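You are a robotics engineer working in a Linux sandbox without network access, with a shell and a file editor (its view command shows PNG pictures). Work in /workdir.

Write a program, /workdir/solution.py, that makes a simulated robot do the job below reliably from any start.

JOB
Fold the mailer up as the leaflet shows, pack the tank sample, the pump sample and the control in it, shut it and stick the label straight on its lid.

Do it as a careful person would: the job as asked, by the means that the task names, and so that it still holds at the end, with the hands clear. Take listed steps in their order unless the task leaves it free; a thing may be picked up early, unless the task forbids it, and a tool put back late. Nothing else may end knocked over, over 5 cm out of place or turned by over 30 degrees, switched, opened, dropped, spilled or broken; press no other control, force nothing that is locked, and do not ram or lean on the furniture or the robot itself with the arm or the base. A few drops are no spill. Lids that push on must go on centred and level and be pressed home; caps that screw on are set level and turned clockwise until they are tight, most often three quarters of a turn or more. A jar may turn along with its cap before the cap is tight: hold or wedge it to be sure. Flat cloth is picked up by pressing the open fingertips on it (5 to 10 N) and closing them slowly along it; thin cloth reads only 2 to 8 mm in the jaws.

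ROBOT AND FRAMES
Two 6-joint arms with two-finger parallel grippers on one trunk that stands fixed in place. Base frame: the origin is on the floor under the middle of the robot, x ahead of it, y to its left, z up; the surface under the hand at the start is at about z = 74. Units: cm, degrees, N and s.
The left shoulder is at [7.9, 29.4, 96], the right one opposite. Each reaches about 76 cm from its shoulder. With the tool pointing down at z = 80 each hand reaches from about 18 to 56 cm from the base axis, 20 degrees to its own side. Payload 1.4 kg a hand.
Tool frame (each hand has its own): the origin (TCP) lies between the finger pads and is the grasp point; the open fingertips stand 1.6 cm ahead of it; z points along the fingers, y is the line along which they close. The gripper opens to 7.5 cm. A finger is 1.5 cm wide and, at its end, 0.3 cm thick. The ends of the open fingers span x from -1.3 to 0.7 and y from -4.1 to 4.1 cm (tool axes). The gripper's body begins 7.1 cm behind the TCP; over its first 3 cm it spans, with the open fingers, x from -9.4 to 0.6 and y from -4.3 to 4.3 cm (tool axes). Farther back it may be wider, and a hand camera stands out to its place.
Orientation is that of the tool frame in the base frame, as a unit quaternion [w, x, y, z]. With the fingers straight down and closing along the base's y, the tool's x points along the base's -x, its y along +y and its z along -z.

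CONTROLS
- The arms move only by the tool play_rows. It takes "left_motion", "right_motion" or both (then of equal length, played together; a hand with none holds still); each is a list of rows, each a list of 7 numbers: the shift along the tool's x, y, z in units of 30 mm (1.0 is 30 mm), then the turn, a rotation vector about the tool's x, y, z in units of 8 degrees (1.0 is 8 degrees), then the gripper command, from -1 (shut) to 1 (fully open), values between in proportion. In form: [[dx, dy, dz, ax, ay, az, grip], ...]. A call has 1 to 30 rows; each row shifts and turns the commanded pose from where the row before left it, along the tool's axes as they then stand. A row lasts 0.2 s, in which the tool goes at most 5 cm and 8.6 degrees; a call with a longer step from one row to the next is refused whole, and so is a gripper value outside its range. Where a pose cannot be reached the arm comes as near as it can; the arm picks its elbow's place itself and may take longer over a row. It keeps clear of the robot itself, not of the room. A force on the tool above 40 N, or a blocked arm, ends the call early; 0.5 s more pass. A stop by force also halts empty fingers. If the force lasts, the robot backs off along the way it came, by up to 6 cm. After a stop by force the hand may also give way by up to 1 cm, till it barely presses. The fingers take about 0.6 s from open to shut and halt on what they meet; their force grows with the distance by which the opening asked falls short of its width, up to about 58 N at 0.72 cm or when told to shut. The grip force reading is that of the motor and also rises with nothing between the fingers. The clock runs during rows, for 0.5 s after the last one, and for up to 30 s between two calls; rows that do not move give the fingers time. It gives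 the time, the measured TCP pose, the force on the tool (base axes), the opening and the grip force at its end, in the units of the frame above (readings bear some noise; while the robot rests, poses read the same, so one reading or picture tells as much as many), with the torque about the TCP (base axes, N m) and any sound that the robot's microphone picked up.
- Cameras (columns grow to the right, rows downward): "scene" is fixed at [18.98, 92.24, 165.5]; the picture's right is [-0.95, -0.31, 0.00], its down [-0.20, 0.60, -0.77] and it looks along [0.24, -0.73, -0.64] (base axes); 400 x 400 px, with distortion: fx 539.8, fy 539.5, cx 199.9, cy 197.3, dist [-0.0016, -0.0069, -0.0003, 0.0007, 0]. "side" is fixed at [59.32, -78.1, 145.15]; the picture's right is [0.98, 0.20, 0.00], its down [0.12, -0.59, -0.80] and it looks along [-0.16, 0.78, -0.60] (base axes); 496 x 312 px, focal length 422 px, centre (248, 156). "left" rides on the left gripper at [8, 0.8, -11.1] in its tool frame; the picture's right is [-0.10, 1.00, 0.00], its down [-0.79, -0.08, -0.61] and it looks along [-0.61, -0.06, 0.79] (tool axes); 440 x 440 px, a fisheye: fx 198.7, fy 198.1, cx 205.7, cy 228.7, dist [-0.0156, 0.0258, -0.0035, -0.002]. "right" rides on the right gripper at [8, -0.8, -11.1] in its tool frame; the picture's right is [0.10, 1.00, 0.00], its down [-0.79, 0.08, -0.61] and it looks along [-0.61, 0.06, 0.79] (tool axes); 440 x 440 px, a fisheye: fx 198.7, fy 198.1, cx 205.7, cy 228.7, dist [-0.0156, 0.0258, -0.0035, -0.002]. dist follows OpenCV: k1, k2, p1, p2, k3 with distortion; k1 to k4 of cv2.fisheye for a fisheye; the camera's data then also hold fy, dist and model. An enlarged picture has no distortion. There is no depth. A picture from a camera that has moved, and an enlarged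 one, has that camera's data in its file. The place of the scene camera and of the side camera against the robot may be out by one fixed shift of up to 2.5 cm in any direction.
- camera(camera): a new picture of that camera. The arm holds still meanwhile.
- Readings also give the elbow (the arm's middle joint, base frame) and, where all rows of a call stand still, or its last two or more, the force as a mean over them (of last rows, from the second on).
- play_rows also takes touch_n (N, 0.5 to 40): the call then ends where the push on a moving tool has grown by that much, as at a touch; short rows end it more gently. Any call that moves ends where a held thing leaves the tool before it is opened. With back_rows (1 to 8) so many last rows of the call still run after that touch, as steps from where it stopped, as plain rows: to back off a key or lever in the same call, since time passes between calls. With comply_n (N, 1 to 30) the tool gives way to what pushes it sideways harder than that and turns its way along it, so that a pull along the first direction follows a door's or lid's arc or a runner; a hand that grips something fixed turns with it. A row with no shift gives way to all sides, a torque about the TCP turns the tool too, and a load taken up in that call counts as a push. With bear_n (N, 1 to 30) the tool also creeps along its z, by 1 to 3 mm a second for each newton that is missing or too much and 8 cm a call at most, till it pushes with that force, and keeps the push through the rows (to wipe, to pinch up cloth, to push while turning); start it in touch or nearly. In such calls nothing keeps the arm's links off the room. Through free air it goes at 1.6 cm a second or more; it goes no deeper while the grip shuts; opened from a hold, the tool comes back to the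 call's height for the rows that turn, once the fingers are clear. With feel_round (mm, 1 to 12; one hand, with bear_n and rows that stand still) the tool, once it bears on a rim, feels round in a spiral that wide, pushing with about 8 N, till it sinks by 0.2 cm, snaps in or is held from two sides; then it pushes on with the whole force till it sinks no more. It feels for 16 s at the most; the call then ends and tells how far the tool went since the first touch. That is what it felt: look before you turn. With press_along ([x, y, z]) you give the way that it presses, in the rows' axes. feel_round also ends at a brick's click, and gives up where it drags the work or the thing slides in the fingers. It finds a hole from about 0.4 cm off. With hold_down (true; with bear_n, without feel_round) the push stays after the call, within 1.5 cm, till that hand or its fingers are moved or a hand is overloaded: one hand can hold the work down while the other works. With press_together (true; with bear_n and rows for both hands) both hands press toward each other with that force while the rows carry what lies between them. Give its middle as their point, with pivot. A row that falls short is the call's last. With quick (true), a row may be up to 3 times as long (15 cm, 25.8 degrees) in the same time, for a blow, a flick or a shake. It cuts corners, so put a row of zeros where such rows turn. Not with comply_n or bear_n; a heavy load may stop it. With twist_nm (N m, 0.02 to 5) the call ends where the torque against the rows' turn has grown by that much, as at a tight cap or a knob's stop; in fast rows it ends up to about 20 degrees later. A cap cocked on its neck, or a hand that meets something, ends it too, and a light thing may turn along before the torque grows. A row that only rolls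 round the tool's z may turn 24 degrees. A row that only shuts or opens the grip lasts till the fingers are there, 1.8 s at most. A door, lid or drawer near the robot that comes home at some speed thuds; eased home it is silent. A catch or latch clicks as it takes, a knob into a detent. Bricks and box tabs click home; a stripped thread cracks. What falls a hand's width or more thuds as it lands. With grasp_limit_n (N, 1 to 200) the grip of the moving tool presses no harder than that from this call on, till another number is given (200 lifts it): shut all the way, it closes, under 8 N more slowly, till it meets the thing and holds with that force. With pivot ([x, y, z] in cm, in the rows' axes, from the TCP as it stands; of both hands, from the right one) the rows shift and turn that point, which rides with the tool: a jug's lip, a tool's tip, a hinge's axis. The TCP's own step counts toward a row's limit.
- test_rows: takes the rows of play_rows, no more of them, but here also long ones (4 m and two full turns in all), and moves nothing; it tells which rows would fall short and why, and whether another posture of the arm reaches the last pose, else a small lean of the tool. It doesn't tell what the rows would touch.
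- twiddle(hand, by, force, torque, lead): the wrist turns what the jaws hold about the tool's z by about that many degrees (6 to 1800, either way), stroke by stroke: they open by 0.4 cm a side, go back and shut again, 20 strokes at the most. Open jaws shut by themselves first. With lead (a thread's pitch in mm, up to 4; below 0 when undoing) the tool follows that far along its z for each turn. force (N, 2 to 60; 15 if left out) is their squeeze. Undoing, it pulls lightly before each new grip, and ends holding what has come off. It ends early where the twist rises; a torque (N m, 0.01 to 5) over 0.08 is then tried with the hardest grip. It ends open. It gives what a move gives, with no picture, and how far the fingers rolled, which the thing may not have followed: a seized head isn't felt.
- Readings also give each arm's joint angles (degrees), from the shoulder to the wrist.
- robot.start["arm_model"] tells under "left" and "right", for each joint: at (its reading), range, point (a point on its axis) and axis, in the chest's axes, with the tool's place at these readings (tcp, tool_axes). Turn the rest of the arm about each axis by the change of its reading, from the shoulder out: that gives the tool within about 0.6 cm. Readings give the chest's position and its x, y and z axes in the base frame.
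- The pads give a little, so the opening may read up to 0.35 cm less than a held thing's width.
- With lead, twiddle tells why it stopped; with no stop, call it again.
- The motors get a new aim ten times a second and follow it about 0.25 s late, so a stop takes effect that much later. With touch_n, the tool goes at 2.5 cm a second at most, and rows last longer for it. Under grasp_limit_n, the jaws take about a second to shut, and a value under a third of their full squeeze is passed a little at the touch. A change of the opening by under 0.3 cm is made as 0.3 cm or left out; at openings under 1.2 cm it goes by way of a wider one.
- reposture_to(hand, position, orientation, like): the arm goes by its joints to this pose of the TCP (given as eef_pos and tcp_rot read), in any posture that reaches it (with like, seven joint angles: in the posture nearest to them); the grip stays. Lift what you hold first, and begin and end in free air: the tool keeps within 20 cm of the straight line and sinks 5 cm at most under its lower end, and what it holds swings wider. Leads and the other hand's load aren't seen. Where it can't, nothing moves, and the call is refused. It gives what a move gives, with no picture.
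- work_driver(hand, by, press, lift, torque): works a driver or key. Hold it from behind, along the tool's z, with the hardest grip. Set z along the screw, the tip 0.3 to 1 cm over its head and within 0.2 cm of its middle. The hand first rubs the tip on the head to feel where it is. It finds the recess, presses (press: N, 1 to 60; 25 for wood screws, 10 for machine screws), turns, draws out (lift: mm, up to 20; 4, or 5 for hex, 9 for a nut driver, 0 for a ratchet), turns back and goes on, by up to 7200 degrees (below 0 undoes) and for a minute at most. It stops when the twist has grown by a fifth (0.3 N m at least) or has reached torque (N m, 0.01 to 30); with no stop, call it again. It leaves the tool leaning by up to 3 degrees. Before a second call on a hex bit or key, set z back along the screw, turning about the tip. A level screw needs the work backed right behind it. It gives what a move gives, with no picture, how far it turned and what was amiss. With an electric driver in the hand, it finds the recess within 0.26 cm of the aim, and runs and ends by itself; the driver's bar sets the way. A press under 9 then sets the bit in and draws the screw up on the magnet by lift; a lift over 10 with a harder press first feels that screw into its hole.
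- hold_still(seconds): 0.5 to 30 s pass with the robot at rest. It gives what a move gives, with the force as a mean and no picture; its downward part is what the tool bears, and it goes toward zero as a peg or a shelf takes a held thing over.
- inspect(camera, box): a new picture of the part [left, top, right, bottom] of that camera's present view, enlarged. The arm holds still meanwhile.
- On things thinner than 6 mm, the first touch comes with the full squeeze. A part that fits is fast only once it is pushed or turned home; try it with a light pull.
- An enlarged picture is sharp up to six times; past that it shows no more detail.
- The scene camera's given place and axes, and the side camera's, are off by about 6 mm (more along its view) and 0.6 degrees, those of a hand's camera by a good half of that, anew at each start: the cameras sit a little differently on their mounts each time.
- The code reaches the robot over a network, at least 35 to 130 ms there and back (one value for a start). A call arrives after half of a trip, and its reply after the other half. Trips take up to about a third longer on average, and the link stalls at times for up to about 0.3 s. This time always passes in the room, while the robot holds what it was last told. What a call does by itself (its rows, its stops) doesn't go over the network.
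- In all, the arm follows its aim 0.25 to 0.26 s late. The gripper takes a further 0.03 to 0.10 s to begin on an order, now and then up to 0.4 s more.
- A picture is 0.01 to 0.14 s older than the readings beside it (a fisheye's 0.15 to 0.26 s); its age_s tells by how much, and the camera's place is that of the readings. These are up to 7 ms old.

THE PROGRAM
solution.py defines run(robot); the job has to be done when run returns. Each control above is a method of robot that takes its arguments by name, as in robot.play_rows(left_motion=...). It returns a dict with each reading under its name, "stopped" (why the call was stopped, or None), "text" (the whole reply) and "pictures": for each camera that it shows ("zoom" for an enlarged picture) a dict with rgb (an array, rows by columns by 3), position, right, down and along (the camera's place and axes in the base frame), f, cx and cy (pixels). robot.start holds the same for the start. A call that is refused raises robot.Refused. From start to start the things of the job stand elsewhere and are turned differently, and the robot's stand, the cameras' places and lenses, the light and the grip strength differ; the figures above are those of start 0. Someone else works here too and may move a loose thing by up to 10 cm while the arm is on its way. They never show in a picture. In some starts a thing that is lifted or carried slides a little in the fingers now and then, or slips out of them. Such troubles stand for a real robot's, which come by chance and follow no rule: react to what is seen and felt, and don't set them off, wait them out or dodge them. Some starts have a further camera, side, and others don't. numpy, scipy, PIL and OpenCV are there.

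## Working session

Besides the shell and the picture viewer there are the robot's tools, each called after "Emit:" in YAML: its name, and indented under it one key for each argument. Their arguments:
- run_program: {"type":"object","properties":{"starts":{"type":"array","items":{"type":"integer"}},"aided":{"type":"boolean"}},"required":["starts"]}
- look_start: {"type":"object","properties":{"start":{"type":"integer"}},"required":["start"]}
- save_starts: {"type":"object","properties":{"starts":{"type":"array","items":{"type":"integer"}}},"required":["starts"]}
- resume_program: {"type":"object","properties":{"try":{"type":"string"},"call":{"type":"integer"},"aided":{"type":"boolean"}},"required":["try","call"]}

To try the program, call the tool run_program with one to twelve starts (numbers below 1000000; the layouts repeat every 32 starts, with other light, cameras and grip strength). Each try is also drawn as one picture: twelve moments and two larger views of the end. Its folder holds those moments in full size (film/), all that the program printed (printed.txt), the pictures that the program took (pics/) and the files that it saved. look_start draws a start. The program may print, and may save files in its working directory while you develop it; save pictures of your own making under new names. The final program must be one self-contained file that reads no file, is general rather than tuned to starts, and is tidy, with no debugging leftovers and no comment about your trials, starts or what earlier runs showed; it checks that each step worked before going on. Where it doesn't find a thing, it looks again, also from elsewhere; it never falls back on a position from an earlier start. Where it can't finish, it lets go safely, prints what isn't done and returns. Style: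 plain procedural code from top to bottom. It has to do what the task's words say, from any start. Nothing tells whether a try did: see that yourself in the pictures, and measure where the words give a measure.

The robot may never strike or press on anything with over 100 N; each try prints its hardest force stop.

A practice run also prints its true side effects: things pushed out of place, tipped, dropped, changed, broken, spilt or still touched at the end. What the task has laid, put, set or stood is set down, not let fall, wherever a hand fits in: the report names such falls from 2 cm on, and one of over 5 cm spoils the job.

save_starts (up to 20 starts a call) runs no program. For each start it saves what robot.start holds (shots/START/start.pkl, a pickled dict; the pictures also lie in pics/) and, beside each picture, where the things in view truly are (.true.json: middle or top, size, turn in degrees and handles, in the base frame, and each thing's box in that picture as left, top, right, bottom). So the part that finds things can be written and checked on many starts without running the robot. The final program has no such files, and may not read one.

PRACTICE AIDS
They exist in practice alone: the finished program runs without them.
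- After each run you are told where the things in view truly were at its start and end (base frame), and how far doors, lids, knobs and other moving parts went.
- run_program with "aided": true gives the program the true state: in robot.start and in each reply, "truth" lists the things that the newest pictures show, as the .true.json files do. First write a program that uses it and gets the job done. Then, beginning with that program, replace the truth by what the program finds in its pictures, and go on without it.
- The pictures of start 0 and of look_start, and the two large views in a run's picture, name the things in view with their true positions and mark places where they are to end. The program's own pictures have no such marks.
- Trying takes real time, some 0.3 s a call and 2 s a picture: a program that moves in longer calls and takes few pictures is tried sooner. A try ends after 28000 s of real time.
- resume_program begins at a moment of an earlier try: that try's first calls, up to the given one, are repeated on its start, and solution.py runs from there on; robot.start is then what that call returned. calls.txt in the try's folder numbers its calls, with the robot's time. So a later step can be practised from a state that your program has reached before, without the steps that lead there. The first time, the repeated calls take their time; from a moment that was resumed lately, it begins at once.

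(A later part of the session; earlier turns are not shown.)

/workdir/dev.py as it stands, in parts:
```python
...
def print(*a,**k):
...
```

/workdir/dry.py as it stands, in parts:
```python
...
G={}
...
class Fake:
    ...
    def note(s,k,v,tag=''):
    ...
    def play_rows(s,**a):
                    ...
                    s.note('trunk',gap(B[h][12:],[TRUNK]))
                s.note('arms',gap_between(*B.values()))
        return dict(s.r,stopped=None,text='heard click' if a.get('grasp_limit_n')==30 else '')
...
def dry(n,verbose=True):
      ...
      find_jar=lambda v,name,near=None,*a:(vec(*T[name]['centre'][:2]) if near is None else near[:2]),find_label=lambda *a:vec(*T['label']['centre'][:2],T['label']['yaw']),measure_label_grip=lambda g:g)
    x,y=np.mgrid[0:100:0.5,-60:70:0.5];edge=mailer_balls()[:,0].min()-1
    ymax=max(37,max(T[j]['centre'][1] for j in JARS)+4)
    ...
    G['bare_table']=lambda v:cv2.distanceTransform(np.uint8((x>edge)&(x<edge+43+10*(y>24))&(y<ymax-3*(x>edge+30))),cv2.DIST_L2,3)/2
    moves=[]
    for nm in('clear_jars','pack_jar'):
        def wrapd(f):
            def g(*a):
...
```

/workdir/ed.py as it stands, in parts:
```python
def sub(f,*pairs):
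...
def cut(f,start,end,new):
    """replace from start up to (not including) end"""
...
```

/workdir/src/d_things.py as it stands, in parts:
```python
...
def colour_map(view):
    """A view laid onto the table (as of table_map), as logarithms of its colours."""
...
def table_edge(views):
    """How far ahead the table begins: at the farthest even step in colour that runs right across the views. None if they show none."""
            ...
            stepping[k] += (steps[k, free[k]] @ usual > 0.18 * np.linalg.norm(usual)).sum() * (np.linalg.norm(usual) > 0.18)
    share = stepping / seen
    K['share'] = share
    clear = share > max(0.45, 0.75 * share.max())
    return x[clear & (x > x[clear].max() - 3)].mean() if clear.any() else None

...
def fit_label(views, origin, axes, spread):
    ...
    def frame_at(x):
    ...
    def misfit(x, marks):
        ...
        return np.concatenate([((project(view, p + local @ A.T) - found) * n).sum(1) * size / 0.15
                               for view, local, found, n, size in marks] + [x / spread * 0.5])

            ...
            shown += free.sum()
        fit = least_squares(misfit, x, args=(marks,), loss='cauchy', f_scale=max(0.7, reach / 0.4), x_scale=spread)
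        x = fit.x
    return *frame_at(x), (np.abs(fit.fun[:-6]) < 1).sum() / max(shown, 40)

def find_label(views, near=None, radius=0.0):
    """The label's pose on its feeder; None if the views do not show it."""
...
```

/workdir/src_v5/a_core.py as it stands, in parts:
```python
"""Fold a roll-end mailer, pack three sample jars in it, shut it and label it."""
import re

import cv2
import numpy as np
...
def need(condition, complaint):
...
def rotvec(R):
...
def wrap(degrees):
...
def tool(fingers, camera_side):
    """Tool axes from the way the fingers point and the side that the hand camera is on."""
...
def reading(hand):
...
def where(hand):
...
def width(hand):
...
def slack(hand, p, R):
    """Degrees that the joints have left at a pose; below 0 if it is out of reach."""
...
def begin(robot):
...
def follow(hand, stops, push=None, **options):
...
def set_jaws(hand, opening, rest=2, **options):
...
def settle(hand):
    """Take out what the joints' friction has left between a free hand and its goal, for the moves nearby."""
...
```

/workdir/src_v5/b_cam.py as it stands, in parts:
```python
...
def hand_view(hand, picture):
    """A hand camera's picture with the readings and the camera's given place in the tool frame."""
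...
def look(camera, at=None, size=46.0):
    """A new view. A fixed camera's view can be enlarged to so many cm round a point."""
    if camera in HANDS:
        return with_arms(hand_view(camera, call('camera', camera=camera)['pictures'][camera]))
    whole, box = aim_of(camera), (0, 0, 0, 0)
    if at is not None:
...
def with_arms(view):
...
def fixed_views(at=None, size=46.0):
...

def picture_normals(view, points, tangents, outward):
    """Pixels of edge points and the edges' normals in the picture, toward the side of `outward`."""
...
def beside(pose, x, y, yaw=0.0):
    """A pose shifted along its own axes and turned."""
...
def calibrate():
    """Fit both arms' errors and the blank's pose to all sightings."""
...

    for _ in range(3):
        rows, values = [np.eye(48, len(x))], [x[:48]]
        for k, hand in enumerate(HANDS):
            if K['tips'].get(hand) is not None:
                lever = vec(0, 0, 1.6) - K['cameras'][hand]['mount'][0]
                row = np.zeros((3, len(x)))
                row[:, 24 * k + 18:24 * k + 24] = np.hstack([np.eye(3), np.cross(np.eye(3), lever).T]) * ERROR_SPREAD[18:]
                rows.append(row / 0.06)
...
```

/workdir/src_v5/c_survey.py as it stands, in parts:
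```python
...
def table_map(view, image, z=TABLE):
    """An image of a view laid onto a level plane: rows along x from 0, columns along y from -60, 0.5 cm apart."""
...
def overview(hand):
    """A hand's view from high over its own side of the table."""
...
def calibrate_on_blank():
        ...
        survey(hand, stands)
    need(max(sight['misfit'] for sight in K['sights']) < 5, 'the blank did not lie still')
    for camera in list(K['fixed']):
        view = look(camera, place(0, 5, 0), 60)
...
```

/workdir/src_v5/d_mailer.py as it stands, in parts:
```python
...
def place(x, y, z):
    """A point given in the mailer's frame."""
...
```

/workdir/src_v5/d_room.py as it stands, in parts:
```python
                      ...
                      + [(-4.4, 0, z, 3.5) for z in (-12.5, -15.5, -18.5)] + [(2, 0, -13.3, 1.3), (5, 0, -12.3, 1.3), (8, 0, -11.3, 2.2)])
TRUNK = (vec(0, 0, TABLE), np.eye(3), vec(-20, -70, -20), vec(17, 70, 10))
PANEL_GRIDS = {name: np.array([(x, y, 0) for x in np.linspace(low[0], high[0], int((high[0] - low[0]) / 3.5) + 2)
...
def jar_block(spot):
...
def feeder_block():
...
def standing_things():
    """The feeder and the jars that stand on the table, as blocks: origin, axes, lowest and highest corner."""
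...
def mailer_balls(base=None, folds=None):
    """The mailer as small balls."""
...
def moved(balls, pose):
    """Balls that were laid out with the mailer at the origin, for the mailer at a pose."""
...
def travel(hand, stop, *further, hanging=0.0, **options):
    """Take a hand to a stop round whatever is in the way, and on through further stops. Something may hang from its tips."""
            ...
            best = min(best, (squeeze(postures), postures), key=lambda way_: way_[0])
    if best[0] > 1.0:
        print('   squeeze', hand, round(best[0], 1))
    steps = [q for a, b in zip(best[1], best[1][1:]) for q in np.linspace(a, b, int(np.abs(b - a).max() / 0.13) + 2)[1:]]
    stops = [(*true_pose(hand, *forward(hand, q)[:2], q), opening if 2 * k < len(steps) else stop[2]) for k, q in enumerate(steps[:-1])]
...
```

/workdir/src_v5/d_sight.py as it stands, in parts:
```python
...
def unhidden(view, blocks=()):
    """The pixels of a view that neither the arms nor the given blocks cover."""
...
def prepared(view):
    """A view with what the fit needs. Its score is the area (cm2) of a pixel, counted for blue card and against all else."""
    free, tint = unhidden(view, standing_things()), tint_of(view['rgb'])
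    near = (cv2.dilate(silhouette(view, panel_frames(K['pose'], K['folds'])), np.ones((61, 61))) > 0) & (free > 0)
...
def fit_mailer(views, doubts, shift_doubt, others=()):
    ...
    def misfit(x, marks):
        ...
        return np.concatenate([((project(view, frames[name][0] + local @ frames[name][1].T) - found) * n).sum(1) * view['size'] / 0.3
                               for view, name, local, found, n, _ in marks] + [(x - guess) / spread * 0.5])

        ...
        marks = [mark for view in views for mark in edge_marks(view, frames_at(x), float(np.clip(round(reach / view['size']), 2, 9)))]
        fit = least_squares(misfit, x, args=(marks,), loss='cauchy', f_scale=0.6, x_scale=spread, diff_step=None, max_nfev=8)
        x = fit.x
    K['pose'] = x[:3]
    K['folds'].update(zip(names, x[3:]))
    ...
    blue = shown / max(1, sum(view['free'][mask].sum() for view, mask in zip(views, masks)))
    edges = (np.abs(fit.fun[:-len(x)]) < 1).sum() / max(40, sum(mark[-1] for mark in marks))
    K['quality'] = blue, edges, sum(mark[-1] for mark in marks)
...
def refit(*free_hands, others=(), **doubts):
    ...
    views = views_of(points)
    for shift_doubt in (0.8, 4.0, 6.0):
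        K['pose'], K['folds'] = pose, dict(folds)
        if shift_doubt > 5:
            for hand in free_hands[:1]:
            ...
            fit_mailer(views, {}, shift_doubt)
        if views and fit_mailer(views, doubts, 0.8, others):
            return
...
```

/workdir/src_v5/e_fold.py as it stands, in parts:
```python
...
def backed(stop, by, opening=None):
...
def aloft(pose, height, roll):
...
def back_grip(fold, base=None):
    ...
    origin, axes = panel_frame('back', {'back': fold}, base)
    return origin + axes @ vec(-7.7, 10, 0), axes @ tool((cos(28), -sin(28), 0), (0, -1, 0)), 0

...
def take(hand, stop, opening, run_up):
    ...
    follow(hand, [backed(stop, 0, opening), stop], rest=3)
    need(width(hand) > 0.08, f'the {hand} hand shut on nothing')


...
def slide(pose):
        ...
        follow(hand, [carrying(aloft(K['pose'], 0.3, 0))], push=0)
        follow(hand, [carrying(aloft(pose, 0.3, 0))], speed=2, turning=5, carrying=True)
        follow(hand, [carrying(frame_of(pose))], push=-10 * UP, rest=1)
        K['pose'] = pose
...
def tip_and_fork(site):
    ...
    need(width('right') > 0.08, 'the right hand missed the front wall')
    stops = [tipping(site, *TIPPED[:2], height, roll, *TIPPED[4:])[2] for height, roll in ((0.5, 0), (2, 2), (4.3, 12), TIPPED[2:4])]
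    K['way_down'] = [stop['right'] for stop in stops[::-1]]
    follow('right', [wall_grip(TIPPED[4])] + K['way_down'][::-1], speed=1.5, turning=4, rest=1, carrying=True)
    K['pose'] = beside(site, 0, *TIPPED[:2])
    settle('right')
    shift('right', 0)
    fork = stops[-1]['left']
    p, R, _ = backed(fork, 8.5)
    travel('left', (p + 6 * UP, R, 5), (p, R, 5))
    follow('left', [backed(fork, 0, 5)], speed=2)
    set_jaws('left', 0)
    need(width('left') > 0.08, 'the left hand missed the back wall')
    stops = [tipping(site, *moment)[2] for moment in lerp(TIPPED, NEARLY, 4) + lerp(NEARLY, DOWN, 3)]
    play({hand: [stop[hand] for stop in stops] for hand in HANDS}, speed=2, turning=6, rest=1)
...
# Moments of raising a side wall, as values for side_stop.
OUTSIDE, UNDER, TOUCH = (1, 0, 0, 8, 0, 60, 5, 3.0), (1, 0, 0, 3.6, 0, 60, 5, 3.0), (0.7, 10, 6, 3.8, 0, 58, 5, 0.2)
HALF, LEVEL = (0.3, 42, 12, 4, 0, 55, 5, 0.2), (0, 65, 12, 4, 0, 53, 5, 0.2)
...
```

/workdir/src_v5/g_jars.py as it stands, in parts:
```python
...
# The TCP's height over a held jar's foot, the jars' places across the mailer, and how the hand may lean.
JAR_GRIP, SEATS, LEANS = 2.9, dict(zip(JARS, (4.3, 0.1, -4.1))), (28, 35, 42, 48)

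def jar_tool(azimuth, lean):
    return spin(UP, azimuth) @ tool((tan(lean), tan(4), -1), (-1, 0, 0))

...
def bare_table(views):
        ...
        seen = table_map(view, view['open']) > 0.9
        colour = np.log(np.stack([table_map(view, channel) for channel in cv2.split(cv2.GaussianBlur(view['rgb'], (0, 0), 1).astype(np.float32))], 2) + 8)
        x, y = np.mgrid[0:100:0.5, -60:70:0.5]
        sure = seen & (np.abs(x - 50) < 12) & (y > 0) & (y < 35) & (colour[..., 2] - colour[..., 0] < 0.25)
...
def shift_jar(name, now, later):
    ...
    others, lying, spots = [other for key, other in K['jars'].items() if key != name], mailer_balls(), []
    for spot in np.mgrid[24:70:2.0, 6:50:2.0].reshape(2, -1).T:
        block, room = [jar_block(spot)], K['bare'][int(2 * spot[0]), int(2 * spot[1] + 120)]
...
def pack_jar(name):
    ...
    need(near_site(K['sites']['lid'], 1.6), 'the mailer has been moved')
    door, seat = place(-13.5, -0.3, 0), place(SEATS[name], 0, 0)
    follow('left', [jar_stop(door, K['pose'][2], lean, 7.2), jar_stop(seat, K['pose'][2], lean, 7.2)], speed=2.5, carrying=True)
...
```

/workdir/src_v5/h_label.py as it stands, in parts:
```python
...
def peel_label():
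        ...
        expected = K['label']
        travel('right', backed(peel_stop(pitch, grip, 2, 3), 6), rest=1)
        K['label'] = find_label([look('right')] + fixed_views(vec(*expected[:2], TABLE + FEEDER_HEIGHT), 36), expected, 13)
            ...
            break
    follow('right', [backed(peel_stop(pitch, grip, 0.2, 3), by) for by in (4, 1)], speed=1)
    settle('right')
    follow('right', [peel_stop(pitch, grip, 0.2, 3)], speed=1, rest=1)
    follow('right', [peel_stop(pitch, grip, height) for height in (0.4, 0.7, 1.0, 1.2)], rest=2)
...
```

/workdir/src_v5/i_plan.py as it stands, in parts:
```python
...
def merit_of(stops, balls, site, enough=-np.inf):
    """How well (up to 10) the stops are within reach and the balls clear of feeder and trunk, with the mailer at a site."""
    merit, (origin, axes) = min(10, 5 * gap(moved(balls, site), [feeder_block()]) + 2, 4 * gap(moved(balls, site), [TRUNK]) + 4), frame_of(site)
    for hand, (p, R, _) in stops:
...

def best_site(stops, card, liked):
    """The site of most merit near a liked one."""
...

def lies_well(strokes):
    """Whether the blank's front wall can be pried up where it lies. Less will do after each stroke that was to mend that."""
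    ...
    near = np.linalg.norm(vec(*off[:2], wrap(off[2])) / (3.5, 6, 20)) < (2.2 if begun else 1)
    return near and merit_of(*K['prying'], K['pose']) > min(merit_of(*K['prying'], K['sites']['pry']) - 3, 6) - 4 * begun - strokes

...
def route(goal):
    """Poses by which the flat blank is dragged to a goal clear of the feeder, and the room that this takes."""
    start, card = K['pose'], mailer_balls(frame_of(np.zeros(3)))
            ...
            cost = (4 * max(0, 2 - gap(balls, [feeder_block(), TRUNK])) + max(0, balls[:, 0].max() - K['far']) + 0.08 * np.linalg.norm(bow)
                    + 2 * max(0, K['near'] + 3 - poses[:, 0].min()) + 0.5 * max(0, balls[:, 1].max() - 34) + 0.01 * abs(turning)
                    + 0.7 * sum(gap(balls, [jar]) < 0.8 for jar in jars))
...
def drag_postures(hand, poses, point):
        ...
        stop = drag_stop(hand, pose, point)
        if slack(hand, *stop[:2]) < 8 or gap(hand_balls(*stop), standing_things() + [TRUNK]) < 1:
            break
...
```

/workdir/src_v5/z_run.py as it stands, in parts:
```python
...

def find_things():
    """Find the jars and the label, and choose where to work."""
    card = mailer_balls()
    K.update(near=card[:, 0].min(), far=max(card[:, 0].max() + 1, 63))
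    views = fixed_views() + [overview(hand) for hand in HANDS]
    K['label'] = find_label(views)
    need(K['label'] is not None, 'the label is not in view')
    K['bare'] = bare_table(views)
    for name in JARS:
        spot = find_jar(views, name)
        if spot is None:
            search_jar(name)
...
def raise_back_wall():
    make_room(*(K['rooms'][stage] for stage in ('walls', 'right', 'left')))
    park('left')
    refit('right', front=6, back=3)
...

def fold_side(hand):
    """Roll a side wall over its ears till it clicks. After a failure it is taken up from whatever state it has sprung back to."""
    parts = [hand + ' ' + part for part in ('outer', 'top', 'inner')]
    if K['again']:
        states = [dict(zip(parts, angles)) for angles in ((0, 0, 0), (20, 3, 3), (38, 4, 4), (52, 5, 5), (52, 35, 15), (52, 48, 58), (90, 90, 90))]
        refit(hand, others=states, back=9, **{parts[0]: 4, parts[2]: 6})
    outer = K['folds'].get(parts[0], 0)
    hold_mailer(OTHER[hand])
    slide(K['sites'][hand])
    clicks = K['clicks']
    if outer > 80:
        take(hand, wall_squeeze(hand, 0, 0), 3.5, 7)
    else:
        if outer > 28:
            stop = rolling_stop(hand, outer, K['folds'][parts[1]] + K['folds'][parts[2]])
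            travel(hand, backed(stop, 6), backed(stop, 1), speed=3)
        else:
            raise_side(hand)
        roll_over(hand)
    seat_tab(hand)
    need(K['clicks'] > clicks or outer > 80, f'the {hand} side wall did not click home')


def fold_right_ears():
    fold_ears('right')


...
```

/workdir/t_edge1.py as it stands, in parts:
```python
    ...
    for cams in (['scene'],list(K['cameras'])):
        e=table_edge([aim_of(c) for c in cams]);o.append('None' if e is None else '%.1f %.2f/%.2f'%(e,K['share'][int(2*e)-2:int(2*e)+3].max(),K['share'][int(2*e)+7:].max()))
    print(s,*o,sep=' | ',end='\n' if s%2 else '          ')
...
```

```bash
cd /workdir; cat > e7.py <<'EOF'
from ed import *
# --- robust fit with a true prior
sub('b_', '''def picture_normals(''', '''def robust_fit(misfit, x, guess, spread, scale):
    """Least squares that give little weight to misfits beyond a scale and keep near a guess: the values and their misfits."""
    def residuals(x):
        r = misfit(x) / scale
        return np.r_[scale * np.sign(r) * np.sqrt(np.log1p(r * r)), 0.5 * (x - guess) / spread]

    x = least_squares(residuals, x, x_scale=spread, bounds=(x - 1.5 * spread, x + 1.5 * spread), max_nfev=10).x
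    return x, misfit(x)


def picture_normals(''',
'''    if camera in HANDS:
        return with_arms(hand_view(''','''    if camera in HANDS:
        time.sleep(0.4)  # the picture is older than the readings, and the soft arm swings for a moment
        return with_arms(hand_view(''')
sub('a_','import re\n','import re\nimport time\n')
sub('d_sight','''                               for view, name, local, found, n, _ in marks] + [(x - guess) / spread * 0.5])''','''                               for view, name, local, found, n, _ in marks] + [[]])''',
'''        fit = least_squares(misfit, x, args=(marks,), loss='cauchy', f_scale=0.6, x_scale=spread, diff_step=None, max_nfev=8)
        x = fit.x
''','''        x, misfits = robust_fit(lambda x: misfit(x, marks), x, guess, spread, 0.6)
''','(np.abs(fit.fun[:-len(x)]) < 1)','(np.abs(misfits) < 1)',
"free, tint = unhidden(view, standing_things()),","free, tint = unhidden(view, standing_things() + [jar_block(place(SEATS[name], SEAT_ROW, 0)) for name in K['packed']]),",
'''    for shift_doubt in (0.8, 4.0, 6.0):
        K['pose'], K['folds'] = pose, dict(folds)
''','''    for shift_doubt, loose in ((0.8, ()), (0.8, ('front', 'back', 'lid')), (4.0, ()), (6.0, ('front', 'back', 'lid'))):
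        K['pose'], K['folds'] = pose, dict(folds)
''','''        if views and fit_mailer(views, doubts, 0.8, others):''','''        if views and fit_mailer(views, {**doubts, **{name: max(8, doubts.get(name, 0)) for name in loose}}, 0.8, others):''')
sub('d_things','''                               for view, local, found, n, size in marks] + [x / spread * 0.5])''','''                               for view, local, found, n, size in marks])''',
'''        fit = least_squares(misfit, x, args=(marks,), loss='cauchy', f_scale=max(0.7, reach / 0.4), x_scale=spread)
        x = fit.x
    return *frame_at(x), (np.abs(fit.fun[:-6]) < 1).sum() / max(shown, 40)''','''        x, misfits = robust_fit(lambda x: misfit(x, marks), x, 0, spread, max(0.7, reach / 0.4))
    return *frame_at(x), (np.abs(misfits) < 1).sum() / max(shown, 40)''',
'''    share = stepping / seen
    K['share'] = share
    clear = share > max(0.45, 0.75 * share.max())
''','''    clear = stepping / seen > 0.5
''')
# --- calibration outliers
sub('c_','''    need(max(sight['misfit'] for sight in K['sights']) < 5, 'the blank did not lie still')
''','''    for _ in range(3):
        worst = max(range(len(K['sights'])), key=lambda k: K['sights'][k]['misfit'])
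        if K['sights'][worst]['misfit'] > 5 and worst < len(K['sights']) - 1:
            del K['sights'][worst]
            calibrate()
    need(max(sight['misfit'] for sight in K['sights']) < 5, 'the blank did not lie still')
''')
# --- room
sub('d_room',"vec(-20, -70, -20), vec(17, 70, 10))","vec(-20, -70, -20), vec(20, 70, 11))",
'''    if best[0] > 1.0:
        print('   squeeze', hand, round(best[0], 1))
''','''    if best[0] > 1.0:
        print('   squeeze', hand, round(best[0], 1))
''')
# --- folding
sub('e_',"return origin + axes @ vec(-7.7, 10, 0), axes @ tool((cos(28), -sin(28), 0), (0, -1, 0)), 0","return origin + axes @ vec(-9, 10.55, 0), axes @ tool((cos(26), -sin(26), 0), (0, -1, 0)), 0",
"(1, 0, 0, 8, 0, 60, 5, 3.0), (1, 0, 0, 3.6, 0, 60, 5, 3.0)","(1, 0, 0, 8, 0, 60, 5, 5.0), (1, 0, 0, 3.6, 0, 60, 5, 4.8)",
'''    need(width(hand) > 0.08, f'the {hand} hand shut on nothing')
''','''    need(0.08 < width(hand) < 1.4, f'the {hand} hand did not shut on card')
''',
'''        follow(hand, [carrying(aloft(pose, 0.3, 0))], speed=2, turning=5, carrying=True)
''','''        follow(hand, [carrying(aloft(each, 0.3, 0)) for each in route(pose)[0]], speed=2, turning=5, carrying=True)
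''',
'''    stops = [tipping(site, *TIPPED[:2], height, roll, *TIPPED[4:])[2] for height, roll in ((0.5, 0), (2, 2), (4.3, 12), TIPPED[2:4])]
    K['way_down'] = [stop['right'] for stop in stops[::-1]]
    follow('right', [wall_grip(TIPPED[4])] + K['way_down'][::-1], speed=1.5, turning=4, rest=1, carrying=True)
    K['pose'] = beside(site, 0, *TIPPED[:2])
    settle('right')
''','''    stops = [tipping(site, *TIPPED[:2], height, roll, *TIPPED[4:])[2] for height, roll in ((0.5, 0), (2, 2), (4.3, 12), TIPPED[2:4])]
    K['way_down'] = [stop['right'] for stop in stops[::-1]]
    poses = route(beside(site, 0, *TIPPED[:2]))[0]
    follow('right', [wall_grip(TIPPED[4])] + [wall_grip(TIPPED[4], aloft(pose, 0.5, 0)) for pose in poses] + K['way_down'][-2::-1],
           speed=1.5, turning=4, rest=1, carrying=True)
    K['pose'] = poses[-1]
    need(width('right') > 0.08 and np.linalg.norm(lag('right')[:3]) < 1.3, 'the blank did not come along freely')
    settle('right')
''',
'''    set_jaws('left', 0)
    need(width('left') > 0.08, 'the left hand missed the back wall')
''','''    set_jaws('left', 0, rest=3)
    need(0.08 < width('left') < 0.7, 'the left hand missed the back wall')
''')
# --- label
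sub('h_',"travel('right', backed(peel_stop(pitch, grip, 2, 3), 6), rest=1)","travel('right', backed(peel_stop(pitch, grip, 2, 5), 6), rest=1)",
"[backed(peel_stop(pitch, grip, 0.2, 3), by) for by in (4, 1)]","[backed(peel_stop(pitch, grip, 0.2, 5), by) for by in (4, 1)]",
"follow('right', [peel_stop(pitch, grip, 0.2, 3)], speed=1, rest=1)","follow('right', [peel_stop(pitch, grip, 0.2, 5), peel_stop(pitch, grip, 0.2, 3)], speed=1, rest=1)")
# --- jars
sub('g_',"JAR_GRIP, SEATS, LEANS = 2.9, dict(zip(JARS, (4.3, 0.1, -4.1))), (28, 35, 42, 48)","JAR_GRIP, SEATS, SEAT_ROW, LEANS = 2.9, dict(zip(JARS, (4.3, 0.1, -4.1))), -0.7, (28, 35, 42, 48)",
"tool((tan(lean), tan(4), -1)","tool((tan(lean), tan(7), -1)",
"place(-13.5, -0.3, 0), place(SEATS[name], 0, 0)","place(-13.5, SEAT_ROW, 0), place(SEATS[name], SEAT_ROW, 0)",
'''        colour = np.log(np.stack([table_map(view, channel) for channel in cv2.split(cv2.GaussianBlur(view['rgb'], (0, 0), 1).astype(np.float32))], 2) + 8)
''','''        colour = colour_map(view)
''',"np.mgrid[24:70:2.0, 6:50:2.0]","np.mgrid[max(26, K['near'] + 4):70:2.0, 6:50:2.0]")
# --- plan
sub('i_',"4 * gap(moved(balls, site), [TRUNK]) + 4","4 * gap(moved(balls, site), [TRUNK]) + 5")
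cut('i_','def best_site','def lies_well','''def way_clear(card, start, goal):
    """How far the mailer stays from the feeder on the straight way between two poses."""
    return gap(np.vstack([moved(card, pose) for pose in np.linspace(start, start + (*(goal - start)[:2], wrap(goal[2] - start[2])), 5)]), [feeder_block()])


def best_site(stops, card, liked, neighbour=None):
    """The site of most merit near a liked one, well on the table and with a free way to a neighbouring pose."""
    balls, sites, best = with_hands(stops, card), [], (-np.inf, None)
    for site in np.mgrid[max(33, K['near'] + 6):47:1.5, -8:21:2.0, -110:-59:5.0].reshape(3, -1).T:
        cost = max(0, moved(card, site)[:, 0].max() - K['far']) + (0 if neighbour is None else 4 * max(0, 1.5 - way_clear(card, site, neighbour)))
        sites.append((np.linalg.norm((site - liked) * (0.4, 0.25, 0.08)) + cost, site))
    for cost, site in sorted(sites, key=lambda option: option[0] - merit_of([], balls, option[1])):
        best = max(best, (merit_of(stops, balls, site, best[0] + cost) - cost, site), key=lambda option: option[0])
    return best[1]


def plan_sites():
    """Choose where each stage is done, and note the room that it takes."""
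    needs = stage_needs()
    sites = {'walls': best_site(*needs['walls'], (40.5, 0, -90))}
    sites['pry'] = best_site(*needs['pry'], beside(sites['walls'], 0, -5, 5), beside(sites['walls'], 0, *TIPPED[:2]))
    for stage, before, liked in (('right', 'walls', (40.5, 0, -90)), ('left', 'right', (40.5, -2, -90)), ('lid', 'left', (40.5, 0, -90))):
        sites[stage] = best_site(*needs[stage], liked, sites[before])
    rooms = {stage: moved(with_hands(*needs[stage]), site) for stage, site in sites.items()}
    for stage, before in zip(list(needs)[1:], needs):
        rooms[stage] = np.vstack([rooms[stage], moved(needs[stage][1], (sites[stage] + sites[before]) / 2)])
    K.update(sites=sites, rooms=rooms, prying=(needs['pry'][0], with_hands(*needs['pry'])))


''')
sub('i_',"    return near and merit_of(","    return near and K['pose'][0] > K['near'] + 5 - begun and merit_of(",
'''    """Poses by which the flat blank is dragged to a goal clear of the feeder, and the room that this takes."""''','''    """Poses by which the mailer gets to a goal, clear of the feeder and well on the table, and the room that this takes."""''',
"+ 2 * max(0, K['near'] + 3 - poses[:, 0].min())","+ 2 * max(0, K['near'] + 5 - (poses[:, 0] - 5 * np.maximum(0, sin(poses[:, 2]))).min())",
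"        if slack(hand, *stop[:2]) < 8 or gap(","        if (stop[0] + 1.6 * stop[1][:, 2])[0] < K['near'] + 2 or slack(hand, *stop[:2]) < 8 or gap(")
# --- steps
sub('z_','''    card = mailer_balls()
    K.update(near=card[:, 0].min(), far=max(card[:, 0].max() + 1, 63))
    views = fixed_views() + [overview(hand) for hand in HANDS]
    K['label'] = find_label(views)
    need(K['label'] is not None, 'the label is not in view')
''','''    views = fixed_views() + [overview(hand) for hand in HANDS]
    K['label'] = find_label(views)
    need(K['label'] is not None, 'the label is not in view')
    card, edge = mailer_balls()[:, 0], table_edge(views)
    K['near'] = card.min() if edge is None else edge
    K['far'] = max(card.max() + 1, K['near'] + 38, 62)
''',
'''    make_room(*(K['rooms'][stage] for stage in ('walls', 'right', 'left')))
''','''    make_room(route(beside(K['sites']['walls'], 0, *TIPPED[:2]))[1], *(K['rooms'][stage] for stage in ('walls', 'right', 'left')))
''')
cut('z_','def fold_side','def fold_right_ears','''def fold_side(hand):
    """Roll a side wall over its ears till it clicks. After a failure it is taken up from whatever state it has sprung back to."""
    parts = [hand + ' ' + part for part in ('outer', 'top', 'inner')]
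    if not K['again']:
        K['clicks'] = 0
    elif K['clicks']:
        K['folds'].update(dict.fromkeys(parts, 90))
        return
    else:
        states = [dict(zip(parts, angles)) for angles in ((0, 0, 0), (20, 3, 3), (38, 4, 4), (52, 5, 5), (52, 35, 15), (50, 40, 68))]
        K['folds'].update(min(states, key=lambda state: sum(abs(state[part] - SET * K['folds'].get(part, 0)) for part in parts)))
        refit(hand, others=states, back=9, front=7, **{parts[0]: 5, parts[1]: 5, parts[2]: 6})
    outer = K['folds'].get(parts[0], 0)
    hold_mailer(OTHER[hand])
    slide(K['sites'][hand])
    if outer > 28:
        stop = rolling_stop(hand, outer, K['folds'][parts[1]] + K['folds'][parts[2]])
        travel(hand, backed(stop, 6), backed(stop, 1), speed=3)
    else:
        raise_side(hand)
    roll_over(hand)
    seat_tab(hand)
    need(K['clicks'], f'the {hand} side wall did not click home')


''')
sub('dry.py',"    moves=[]\n","    G['table_edge']=lambda v:edge\n    moves=[]\n",
"edge=mailer_balls()[:,0].min()-1","edge={**dict.fromkeys((3,4,11,20,30,31),35),13:32,**dict.fromkeys((1,8,15,16,19),30),**dict.fromkeys((17,18,22,25,27,28),20)}.get(n,25)",
"                s.note('arms',","                if K['label'] is not None and s.step in('raise_back_wall',) and width('right')<1 and K['way_down']:\n                    p_,R_=where('right');g=wall_grip(68,(np.zeros(3),np.eye(3)));A_=R_@g[1].T;s.note('feeder',gap(mailer_balls((p_-A_@g[0],A_)),[feeder_block()]),'card')\n                s.note('arms',")
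EOF
python3 e7.py && sed -i "s/,K\['share'\]\[int(2\*e)-2:int(2\*e)+3\].max(),K\['share'\]\[int(2\*e)+7:\].max()/,0,0/" t_edge1.py && OMP_NUM_THREADS=1 python3 t_edge1.py 2>&1 | sed 's/ 0.00\/0.00//g' | tr '\n' ';'; (V=1 OMP_NUM_THREADS=1 python3 dry.py $(seq 0 2 31) > d1.txt 2>&1 &  V=1 OMP_NUM_THREADS=1 python3 dry.py $(seq 1 2 31) > d2.txt 2>&1; wait); cat d1.txt d2.txt | cut -c1-330
```

```text
0 | 26.2 | 26.2          1 | 30.2 | 30.0;2 | 24.8 | 24.8          3 | 33.8 | 35.8;4 | 34.2 | 35.2          5 | 24.2 | 25.2;6 | 26.2 | 25.2          7 | 23.2 | 24.2;8 | 29.2 | 29.8          9 | 25.8 | 25.2;10 | 24.8 | 25.5          11 | 36.2 | 35.8;12 | 24.0 | 24.8          13 | 31.8 | 31.2;14 | 25.0 | 25.2          15 | 30.2 | 31.0;16 | 37.0 | 30.2          17 | 19.2 | 19.5;18 | 18.8 | 19.0          19 | 27.8 | 28.5;20 | 35.2 | 35.2          21 | 24.8 | 25.0;22 | 19.2 | 21.8          23 | 22.8 | 25.2;24 | 23.8 | 25.5          25 | 19.0 | 19.2;26 | 24.8 | 23.8          27 | 20.2 | 18.8;28 | 21.2 | 20.0          29 | 24.8 | 25.6;30 | 34.8 | 34.2          31 | 34.8 | 35.5;runs;112_0 0 4 24.9;112_1 1 4 29.7;112_12 12 4 25.2;112_14 14 4 25.2;112_2 2 4 25.2;112_29 29 4 25.1;115_35 3 4 35.3;115_36 4 4 35.2;115_38 6 4 25.0;115_41 9 4 24.9;115_46 14 4 25.2;115_47 15 4 29.7;115_51 19 4 29.8;115_53 21 4 24.8;115_55 23 4 25.3;115_57 25 4 20.0;115_59 27 4 20.0;0 w[40.5 0 -90] p[37.5 -4 -95] r[39 4 -80] l[40.5 -2 -95] l[40.5 0 -90] p[53 24] t[51 30] t=638 calls=309 pics=118 peeks=0 swing=[50, 0] cpu=17
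      stand_front_wa:trunk=-0.0(crease_fr256/travel108) fold_left_side:trunk=0.4(fold_side91/raise_sid351) shut_lid:slack=0.0(l3:take_wing63/travel108) stick_label:slack=1.1(l3:park75/travel108) stick_label:trunk=-2.1(lay_label99) 
2 w[40.5 0 -90] p[36 0 -95] r[40.5 4 -95] l[40.5 -2 -95] l[40.5 0 -90] t[55 26] t=629 calls=300 pics=114 peeks=0 swing=[75, 50] cpu=20
      raise_back_wal:trunk=-0.8(tip_and_f184) fold_right_sid:trunk=0.4(fold_side92/roll_over367) shut_lid:slack=0.0(l3:take_wing63/travel108) stick_label:slack=0.9(l3:park75/travel108) stick_label:trunk=-2.1(lay_label99) 
4 w[41 0 -90] p[41 -2 -110] r[41 0 -85] l[41 -2 -90] l[41 0 -90] c[53 26] t[49 30] drag[41 -2 -110] t=640 calls=310 pics=129 peeks=0 swing=[25, 25] cpu=15
      stick_label:trunk=-2.1(lay_label99) 
6 w[40.5 2 -90] p[37.5 4 -110] r[40.5 6 -85] l[40.5 -2 -95] l[40.5 0 -90] c[53 28] drag[37.5 4 -110] t=644 calls=315 pics=132 peeks=0 swing=[0, 50] cpu=24
      lift_front_wal:trunk=0.4(attempt181/drag_blan146) raise_back_wal:trunk=-0.9(tip_and_f177) shut_lid:slack=0.0(l3:take_wing63/travel108) stick_label:slack=1.3(l3:park75/travel108) stick_label:trunk=-2.1(lay_label99) 
8 w[40.5 0 -90] p[37.5 -2 -100] r[40.5 0 -85] l[40.5 -2 -95] l[40.5 0 -90] p[54 26] c[50 30] drag[47.1 -5.4 -173.1] drag[40.4 -3 -121.9] drag[37.5 -2 -100] t[60 24] t=722 calls=336 pics=128 peeks=0 swing=[25, 75] cpu=22
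      raise_back_wal:trunk=-0.6(tip_and_f177) shut_lid:slack=0.0(l3:take_wing63/travel108) stick_label:slack=0.0(r3:lay_label100) stick_label:trunk=-1.5(lay_label100) 
10 w[40.5 0 -90] p[36 -2 -90] r[40.5 0 -85] l[40.5 -2 -95] l[40.5 0 -90] c[53 24] t[51 30] drag[36 -2 -90] p[59 24] t=677 calls=322 pics=120 peeks=0 swing=[0, 75] cpu=18
      raise_back_wal:trunk=-1.1(tip_and_f177) shut_lid:slack=0.0(l3:take_wing63/travel108) stick_label:slack=0.8(l3:park75/travel108) stick_label:trunk=-2.1(lay_label99) 
12 w[40.5 0 -90] p[37.5 -2 -100] r[40.5 0 -85] l[40.5 -2 -95] l[40.5 0 -90] drag[37.5 -2 -100] p[53 24] t=633 calls=304 pics=125 peeks=0 swing=[0, 25] cpu=17
      raise_back_wal:trunk=-0.6(tip_and_f177) shut_lid:slack=0.0(l3:take_wing63/travel108) stick_label:slack=0.0(r3:lay_label100) stick_label:trunk=-1.5(lay_label100) 
MISS left [63.1 29.5 81.6] [4.6 79.6 13.8 74 116.7 52.3] [4.8 79.8 13.8 73.1 117.6 58.1] [('lift_front_wall', 37), ('make_room', 83), ('g', 67), ('clear_jars', 129), ('shift_jar', 120), ('<lambda>', 71), ('carry_jar', 75), ('follow', 306)]
14 w[40.5 4 -90] p[37.5 4 -110] r[36 16 -70] l[40.5 -2 -95] l[40.5 0 -90] t[63 28] p[69 28] c[33 32] drag[46.6 4.1 32] drag[42.4 4.1 -34.3] drag[39 4 -87.3] drag[37.5 4 -110] c[53 28] t=758 calls=355 pics=155 peeks=0 swing=[0, 50] cpu=29
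      lift_front_wal:slack=-78.9(l2:ar_jar129/shift_jar121/set_jar_d89) lift_front_wal:trunk=-0.1(attempt181/drag_blan146) raise_back_wal:trunk=-0.9(tip_and_f177) stand_front_wa:trunk=-1.6(crease_fr256/travel108) fold_right_ear:slack=0.1(r3:n305/break_fro296/take63/travel108) fold_left_side:trunk=0.5(fold_side91/raise_sid351) sh
16 w[40.5 0 -90] p[36 -4 -85] r[39 4 -80] l[40.5 -2 -95] l[40.5 0 -90] p[56 26] c[52 30] drag[36 -4 -85] t=659 calls=315 pics=127 peeks=0 swing=[50, 25] cpu=18
      raise_back_wal:trunk=-0.9(tip_and_f177) stand_front_wa:trunk=-0.0(crease_fr256/travel108) fold_left_side:trunk=0.4(fold_side91/raise_sid351) shut_lid:slack=0.0(l3:take_wing63/travel108) stick_label:slack=1.2(l3:park75/travel108) stick_label:trunk=-2.1(lay_label99) 
18 w[42 10 -80] p[36 6 -105] r[37.5 10 -85] l[40.5 -2 -95] l[40.5 0 -90] drag[36 6 -105] p[62 32] t=648 calls=309 pics=129 peeks=0 swing=[0, 25] cpu=23
      lift_front_wal:trunk=-0.3(attempt181/drag_blan146) raise_back_wal:trunk=-1.4(tip_and_f177) stand_front_wa:trunk=-1.1(crease_fr256/travel108) fold_right_sid:feeder=0.4(fold_side91/raise_sid348) fold_right_sid:jars=-0.3(fold_side91/raise_sid351) fold_right_sid:trunk=-0.1(fold_side92/roll_over367) fold_left_ears:jars=-1.7(fol
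20 w[41 0 -90] p[41 -4 -110] r[41 0 -85] l[41 -2 -90] l[41 0 -90] drag[41 -4 -110] t=633 calls=301 pics=126 peeks=0 swing=[25, 50] cpu=15
      stick_label:trunk=-2.1(lay_label99) 
22 w[39 4 -90] p[36 4 -100] r[37.5 6 -90] l[40.5 -2 -95] l[40.5 0 -90] drag[36 4 -100] t=632 calls=299 pics=120 peeks=0 swing=[0, 75] cpu=19
      raise_back_wal:trunk=-1.2(tip_and_f177) stand_front_wa:trunk=-1.2(crease_fr256/travel108) fold_right_ear:feeder=0.2(fold_ears67/fold_back282/sweep236) fold_right_sid:trunk=-1.3(fold_side92/roll_over367) shut_lid:slack=0.0(l3:take_wing63/travel108) stick_label:slack=0.7(l3:park75/travel108) stick_label:trunk=-2.1(lay_label9
MISS right [31.6 3.9 70.5] [49.9 90.1 22.6 88 70.1 -47.5] [49.1 89.8 23.5 88 69 -48.6] [('lift_front_wall', 33), ('attempt', 181), ('pry_front_wall', 154), ('follow', 306)]
24 w[40.5 8 -85] p[34.5 6 -95] r[36 10 -80] l[40.5 -2 -95] l[40.5 0 -90] t[55 34] t=624 calls=301 pics=121 peeks=0 swing=[0, 25] cpu=20
      lift_front_wal:slack=-19.2(r3:attempt181/pry_front154) raise_back_wal:trunk=0.1(tip_and_f177) stand_front_wa:trunk=-1.8(crease_fr256/travel108) fold_right_ear:feeder=-0.8(fold_ears67/fold_back282/sweep236) fold_right_sid:feeder=0.0(fold_side91/raise_sid348) fold_right_sid:trunk=-0.4(fold_side93/seat_tab387/let_go73) shut_l
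26 w[40.5 0 -90] p[37.5 -2 -100] r[40.5 2 -100] l[40.5 -2 -95] l[40.5 0 -90] drag[39.8 0.4 -115.1] drag[37.5 -2 -100] t[59 24] t=667 calls=316 pics=126 peeks=0 swing=[0, 75] cpu=21
      raise_back_wal:trunk=-0.6(tip_and_f177) fold_right_sid:trunk=-0.6(fold_side92/roll_over367) shut_lid:slack=0.0(l3:take_wing63/travel108) stick_label:slack=0.8(l3:park75/travel108) stick_label:trunk=-2.1(lay_label99) 
28 w[39 2 -95] p[36 2 -100] r[36 16 -70] l[40.5 -2 -95] l[40.5 0 -90] drag[36 2 -100] t[54 26] t=647 calls=308 pics=127 peeks=0 swing=[25, 0] cpu=22
      lift_front_wal:trunk=-0.2(attempt181/drag_blan146) raise_back_wal:slack=2.7(l3:tip_and_f192/travel108) raise_back_wal:trunk=-1.2(tip_and_f177) stand_front_wa:trunk=-1.6(crease_fr256/travel108) fold_right_ear:slack=0.1(r3:n305/break_fro296/take63/travel108) fold_left_side:trunk=0.5(fold_side91/raise_sid351) shut_lid:slack=0
MISS right [35.8 -2.2 70.9] [41.2 85.9 31.8 88 72 -60.1] [40.6 85.6 32.6 88 71.2 -61] [('lift_front_wall', 33), ('attempt', 181), ('pry_front_wall', 154), ('follow', 306)]
30 w[41 0 -90] p[41 2 -85] r[44 -6 -95] l[41 -2 -90] l[41 0 -90] drag[41 2 -85] t=641 calls=305 pics=121 peeks=0 swing=[75, 50] cpu=18
      lift_front_wal:slack=-14.4(r3:attempt181/pry_front154) stick_label:trunk=-2.1(lay_label99) 
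1 w[40.5 0 -90] p[37.5 -2 -100] r[40.5 0 -85] l[40.5 -2 -95] l[40.5 0 -90] t[56 26] drag[45.6 -14.3 6.3] drag[40.9 -7.1 -55.7] drag[37.5 -2 -100] c[50 32] p[56 32] t=717 calls=336 pics=133 peeks=0 swing=[0, 75] cpu=20
      raise_back_wal:trunk=-0.6(tip_and_f177) shut_lid:slack=0.0(l3:take_wing63/travel108) stick_label:slack=1.3(l3:park75/travel108) stick_label:trunk=-2.1(lay_label99) 
3 w[41 0 -90] p[41 -4 -95] r[41 6 -80] l[41 -2 -90] l[41 0 -90] p[51 34] c[57 30] drag[50.6 12.3 -167] drag[43.9 4.1 -116.6] drag[41 -4 -95] t=682 calls=327 pics=147 peeks=0 swing=[0, 25] cpu=23
      fold_right_ear:slack=0.4(r3:fold_ears67/fold_back281/travel108) stick_label:trunk=-2.1(lay_label99) 
5 w[39 0 -95] p[34.5 -2 -75] r[37.5 10 -75] l[40.5 -2 -95] l[40.5 0 -90] drag[34.5 -2 -75] t=638 calls=299 pics=123 peeks=0 swing=[75, 50] cpu=21
      lift_front_wal:trunk=-0.8(attempt181/pry_front150) raise_back_wal:trunk=-1.7(tip_and_f179) stand_front_wa:trunk=-1.0(crease_fr256/travel108) fold_right_ear:slack=0.7(r3:fold_ears67/fold_back281/travel108) fold_right_ear:feeder=0.5(fold_ears67/fold_back282/sweep236) fold_left_side:trunk=0.4(fold_side91/raise_sid351) shut_li
7 w[40.5 0 -90] p[36 -2 -90] r[40.5 0 -90] l[40.5 -2 -95] l[40.5 0 -90] drag[36 -2 -90] p[51 30] t[57 28] t=666 calls=313 pics=127 peeks=0 swing=[50, 25] cpu=23
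      raise_back_wal:trunk=-1.1(tip_and_f177) fold_right_sid:feeder=0.5(fold_side91/raise_sid348) shut_lid:slack=0.0(l3:take_wing63/travel108) stick_label:slack=0.0(r3:lay_label100) stick_label:trunk=-1.5(lay_label100) 
9 w[40.5 4 -90] p[37.5 4 -110] r[36 16 -70] l[40.5 -2 -95] l[40.5 0 -90] t[53 28] drag[37.5 4 -110] c[59 28] p[51 34] t=678 calls=325 pics=124 peeks=0 swing=[50, 0] cpu=26
      lift_front_wal:trunk=-0.2(attempt181/drag_blan146) raise_back_wal:trunk=-0.9(tip_and_f177) stand_front_wa:trunk=-1.6(crease_fr256/travel108) fold_right_ear:slack=0.1(r3:n305/break_fro296/take63/travel108) fold_right_sid:feeder=0.2(fold_side91/raise_sid348) fold_left_side:trunk=0.5(fold_side91/raise_sid351) shut_lid:slack=0
MISS right [38.8 -6.8 71] [35.3 84 35.9 88 75.3 -69.4] [34.9 83.7 36.6 88 74.9 -70.1] [('lift_front_wall', 33), ('attempt', 181), ('pry_front_wall', 154), ('follow', 306)]
11 w[41 0 -90] p[41 0 -85] r[41 4 -80] l[41 -2 -90] l[41 0 -90] p[53 26] t=608 calls=297 pics=114 peeks=0 swing=[25, 0] cpu=18
      lift_front_wal:slack=-16.2(r3:attempt181/pry_front154) fold_right_ear:slack=0.4(r3:fold_ears67/fold_back281/travel108) stick_label:trunk=-2.1(lay_label99) 
13 w[41 0 -90] p[38 -4 -100] r[41 0 -85] l[41 -2 -90] l[41 0 -90] drag[38 -4 -100] p[54 24] t=655 calls=311 pics=122 peeks=0 swing=[50, 0] cpu=15
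      raise_back_wal:trunk=-0.1(tip_and_f177) fold_left_side:slack=0.1(r3:ide93/seat_tab384/park75/travel108) stick_label:trunk=-2.1(lay_label99) 
15 w[40.5 0 -90] p[37.5 -2 -100] r[40.5 2 -100] l[40.5 -2 -95] l[40.5 0 -90] drag[45.6 4 -161.5] drag[39.3 -0.7 -113.7] t=652 calls=313 pics=135 peeks=0 swing=[0, 25] cpu=25
      raise_back_wal:trunk=0.0(tip_and_f177) fold_right_sid:feeder=-0.5(fold_side91/raise_sid348) fold_right_sid:trunk=-0.6(fold_side92/roll_over367) fold_left_ears:jars=-0.0(fold_ears63/hold_mail89/let_go73) shut_lid:slack=0.0(l3:take_wing63/travel108) stick_label:slack=0.0(r3:lay_label100) stick_label:trunk=-1.5(lay_label100) 
17 w[39 0 -95] p[36 -2 -90] r[39 8 -75] l[40.5 -2 -95] l[40.5 0 -90] c[54 24] drag[36 -2 -90] t[50 30] t=677 calls=317 pics=121 peeks=0 swing=[75, 50] cpu=22
      raise_back_wal:trunk=-1.1(tip_and_f177) stand_front_wa:trunk=0.0(crease_fr256/travel108) fold_right_ear:slack=1.0(r3:fold_ears67/fold_back281/travel108) fold_left_side:trunk=0.4(fold_side91/raise_sid351) shut_lid:slack=0.0(l3:take_wing63/travel108) stick_label:slack=0.0(r3:lay_label100) stick_label:trunk=-1.5(lay_label100)
19 w[43.5 8 -75] p[36 6 -105] r[36 8 -90] l[42 -2 -90] l[40.5 0 -90] drag[36 6 -105] t=633 calls=298 pics=118 peeks=0 swing=[0, 75] cpu=23
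      lift_front_wal:trunk=-0.6(attempt181/drag_blan146) raise_back_wal:trunk=-1.4(tip_and_f177) stand_front_wa:trunk=-2.2(crease_fr256/travel108) fold_right_ear:feeder=-0.1(fold_ears67/fold_back282/sweep236) fold_right_sid:feeder=-0.5(fold_side91/raise_sid348) fold_right_sid:trunk=-2.2(fold_side92/roll_over367) fold_left_ears:f
MISS left [66.9 31.4 78.8] [-3 83.2 13.8 60.9 69.2 -58.7] [-3.9 83.3 13.8 61.7 67.1 -65.3] [('lift_front_wall', 37), ('make_room', 83), ('g', 67), ('clear_jars', 129), ('shift_jar', 120), ('<lambda>', 71), ('carry_jar', 75), ('follow', 306)]
21 w[42 8 -85] p[36 6 -105] r[39 10 -100] l[40.5 0 -95] l[40.5 0 -90] p[67 32] drag[45.6 18.8 -158.1] drag[37.2 7.6 -111.6] drag[36 6 -105] t=677 calls=320 pics=141 peeks=0 swing=[50, 0] cpu=25
      lift_front_wal:slack=-18.6(l2:ar_jar129/shift_jar121/set_jar_d89) lift_front_wal:trunk=0.4(attempt181/pry_front157) raise_back_wal:jars=0.3(tip_and_f202) raise_back_wal:trunk=-1.4(tip_and_f177) stand_front_wa:trunk=0.3(crease_fr256/travel108) fold_right_ear:feeder=-0.1(fold_ears67/fold_back282/sweep236) fold_right_sid:slac
23 w[42 12 -80] p[36 6 -105] r[39 10 -95] l[42 0 -90] l[40.5 0 -90] drag[36 6 -105] p[65 30] t=655 calls=308 pics=121 peeks=0 swing=[75, 0] cpu=22
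      lift_front_wal:trunk=-0.1(attempt181/drag_blan146) raise_back_wal:slack=2.8(l3:tip_and_f192/travel108) raise_back_wal:trunk=-1.4(tip_and_f177) stand_front_wa:trunk=0.2(crease_fr256/travel108) fold_right_ear:feeder=-0.6(fold_ears67/fold_back282/sweep236) fold_right_sid:feeder=-0.4(fold_side91/raise_sid348) fold_right_sid:tr
25 w[39 2 -95] p[36 2 -100] r[40.5 4 -100] l[40.5 -2 -95] l[40.5 0 -90] c[58 26] drag[33.7 0.6 -84.7] drag[36 2 -100] p[36 32] t=704 calls=325 pics=123 peeks=0 swing=[75, 75] cpu=26
      :slack=2.7(l3:) raise_back_wal:slack=2.8(l3:tip_and_f192/travel108) raise_back_wal:trunk=-1.2(tip_and_f177) fold_right_ear:feeder=-0.6(fold_ears67/fold_back282/sweep236) fold_right_sid:feeder=0.0(fold_side91/raise_sid348) fold_right_sid:trunk=-0.7(fold_side92/roll_over367) fold_left_ears:jars=-1.7(fold_ears63/hold_mail89/l
27 w[42 4 -80] p[36 6 -105] r[37.5 12 -70] l[40.5 -2 -95] l[40.5 0 -90] t[58 30] p[64 28] c[50 30] drag[38 8.6 -89.7] drag[36 6 -105] t=697 calls=332 pics=120 peeks=0 swing=[75, 0] cpu=24
      lift_front_wal:feeder=-0.4(attempt181/drag_blan142) lift_front_wal:trunk=-0.6(attempt181/drag_blan146) raise_back_wal:trunk=-1.4(tip_and_f177) stand_front_wa:trunk=-1.0(crease_fr256/travel108) fold_right_ear:slack=0.0(r3:n305/break_fro296/take63/travel108) fold_right_sid:feeder=0.6(fold_side91/raise_sid348) fold_left_side:
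29 w[40.5 0 -90] p[37.5 -6 -90] r[39 8 -75] l[40.5 -2 -95] l[40.5 0 -90] p[53 28] drag[37.5 -6 -90] c[49 32] t=658 calls=315 pics=123 peeks=0 swing=[0, 75] cpu=23
      raise_back_wal:trunk=0.3(tip_and_f177) stand_front_wa:trunk=0.0(crease_fr256/travel108) fold_right_ear:slack=1.0(r3:fold_ears67/fold_back281/travel108) fold_left_side:trunk=0.4(fold_side91/raise_sid351) shut_lid:slack=0.0(l3:take_wing63/travel108) stick_label:slack=0.7(l3:park75/travel108) stick_label:trunk=-2.1(lay_label9
MISS right [35 0.6 70.4] [46.7 88.3 26.3 88 76.3 -62.2] [46.2 87.7 27.3 88 75.5 -63.1] [('lift_front_wall', 33), ('attempt', 181), ('pry_front_wall', 154), ('follow', 306)]
31 w[41 0 -90] p[41 6 -75] r[42.5 -4 -90] l[41 -2 -90] l[41 0 -90] drag[41 6 -75] t=611 calls=295 pics=127 peeks=0 swing=[50, 0] cpu=14
      lift_front_wal:slack=-32.0(r3:attempt181/pry_front154) raise_back_wal:feeder=0.6(cardtip_and_f197) fold_left_side:slack=0.1(r3:ide93/seat_tab384/park75/travel108) stick_label:trunk=-2.1(lay_label99) 
```

```bash
cd /workdir; cat > solution.py <<'EOF'
import sys; sys.path.insert(0,'/workdir')
from dev import *
def run(robot):
    begin(robot);out=[]
    for hand in HANDS:
      s=SIDE[hand]
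      for nm,R in (('camIn',tool((0,0,-1),(-1,0,0))),('camSide',tool((0,0,-1),(0,s,0))),('lean',tool((0.5,-0.5*s,-1),(-1,0,0)))):
        for z in (77,84,95):
          for y in (-10,0,10,20,30,40):
            if hand=='left' and (y!=10 or z!=77): continue
            a,A,q=reading(hand);p=vec(38,y*s,z)
            rows=[[*(A.T@(p-a)/3),*(np.degrees(rotvec(A.T@R))/8),1]]+[[*(R.T@vec(-1,0,0)/3),0,0,0,1]]*29
            t=robot.test_rows(**{hand+'_motion':[[float(v) for v in r] for r in rows]})['text']
            if not out: print(t[:700])
            m=re.search(r'row (\d+)[^;]*;',t)
            out.append((hand,nm,z,y,R,t))
    pickle.dump(out,open('/workdir/probe.pkl','wb'))
EOF
```

```text
(no output)
```

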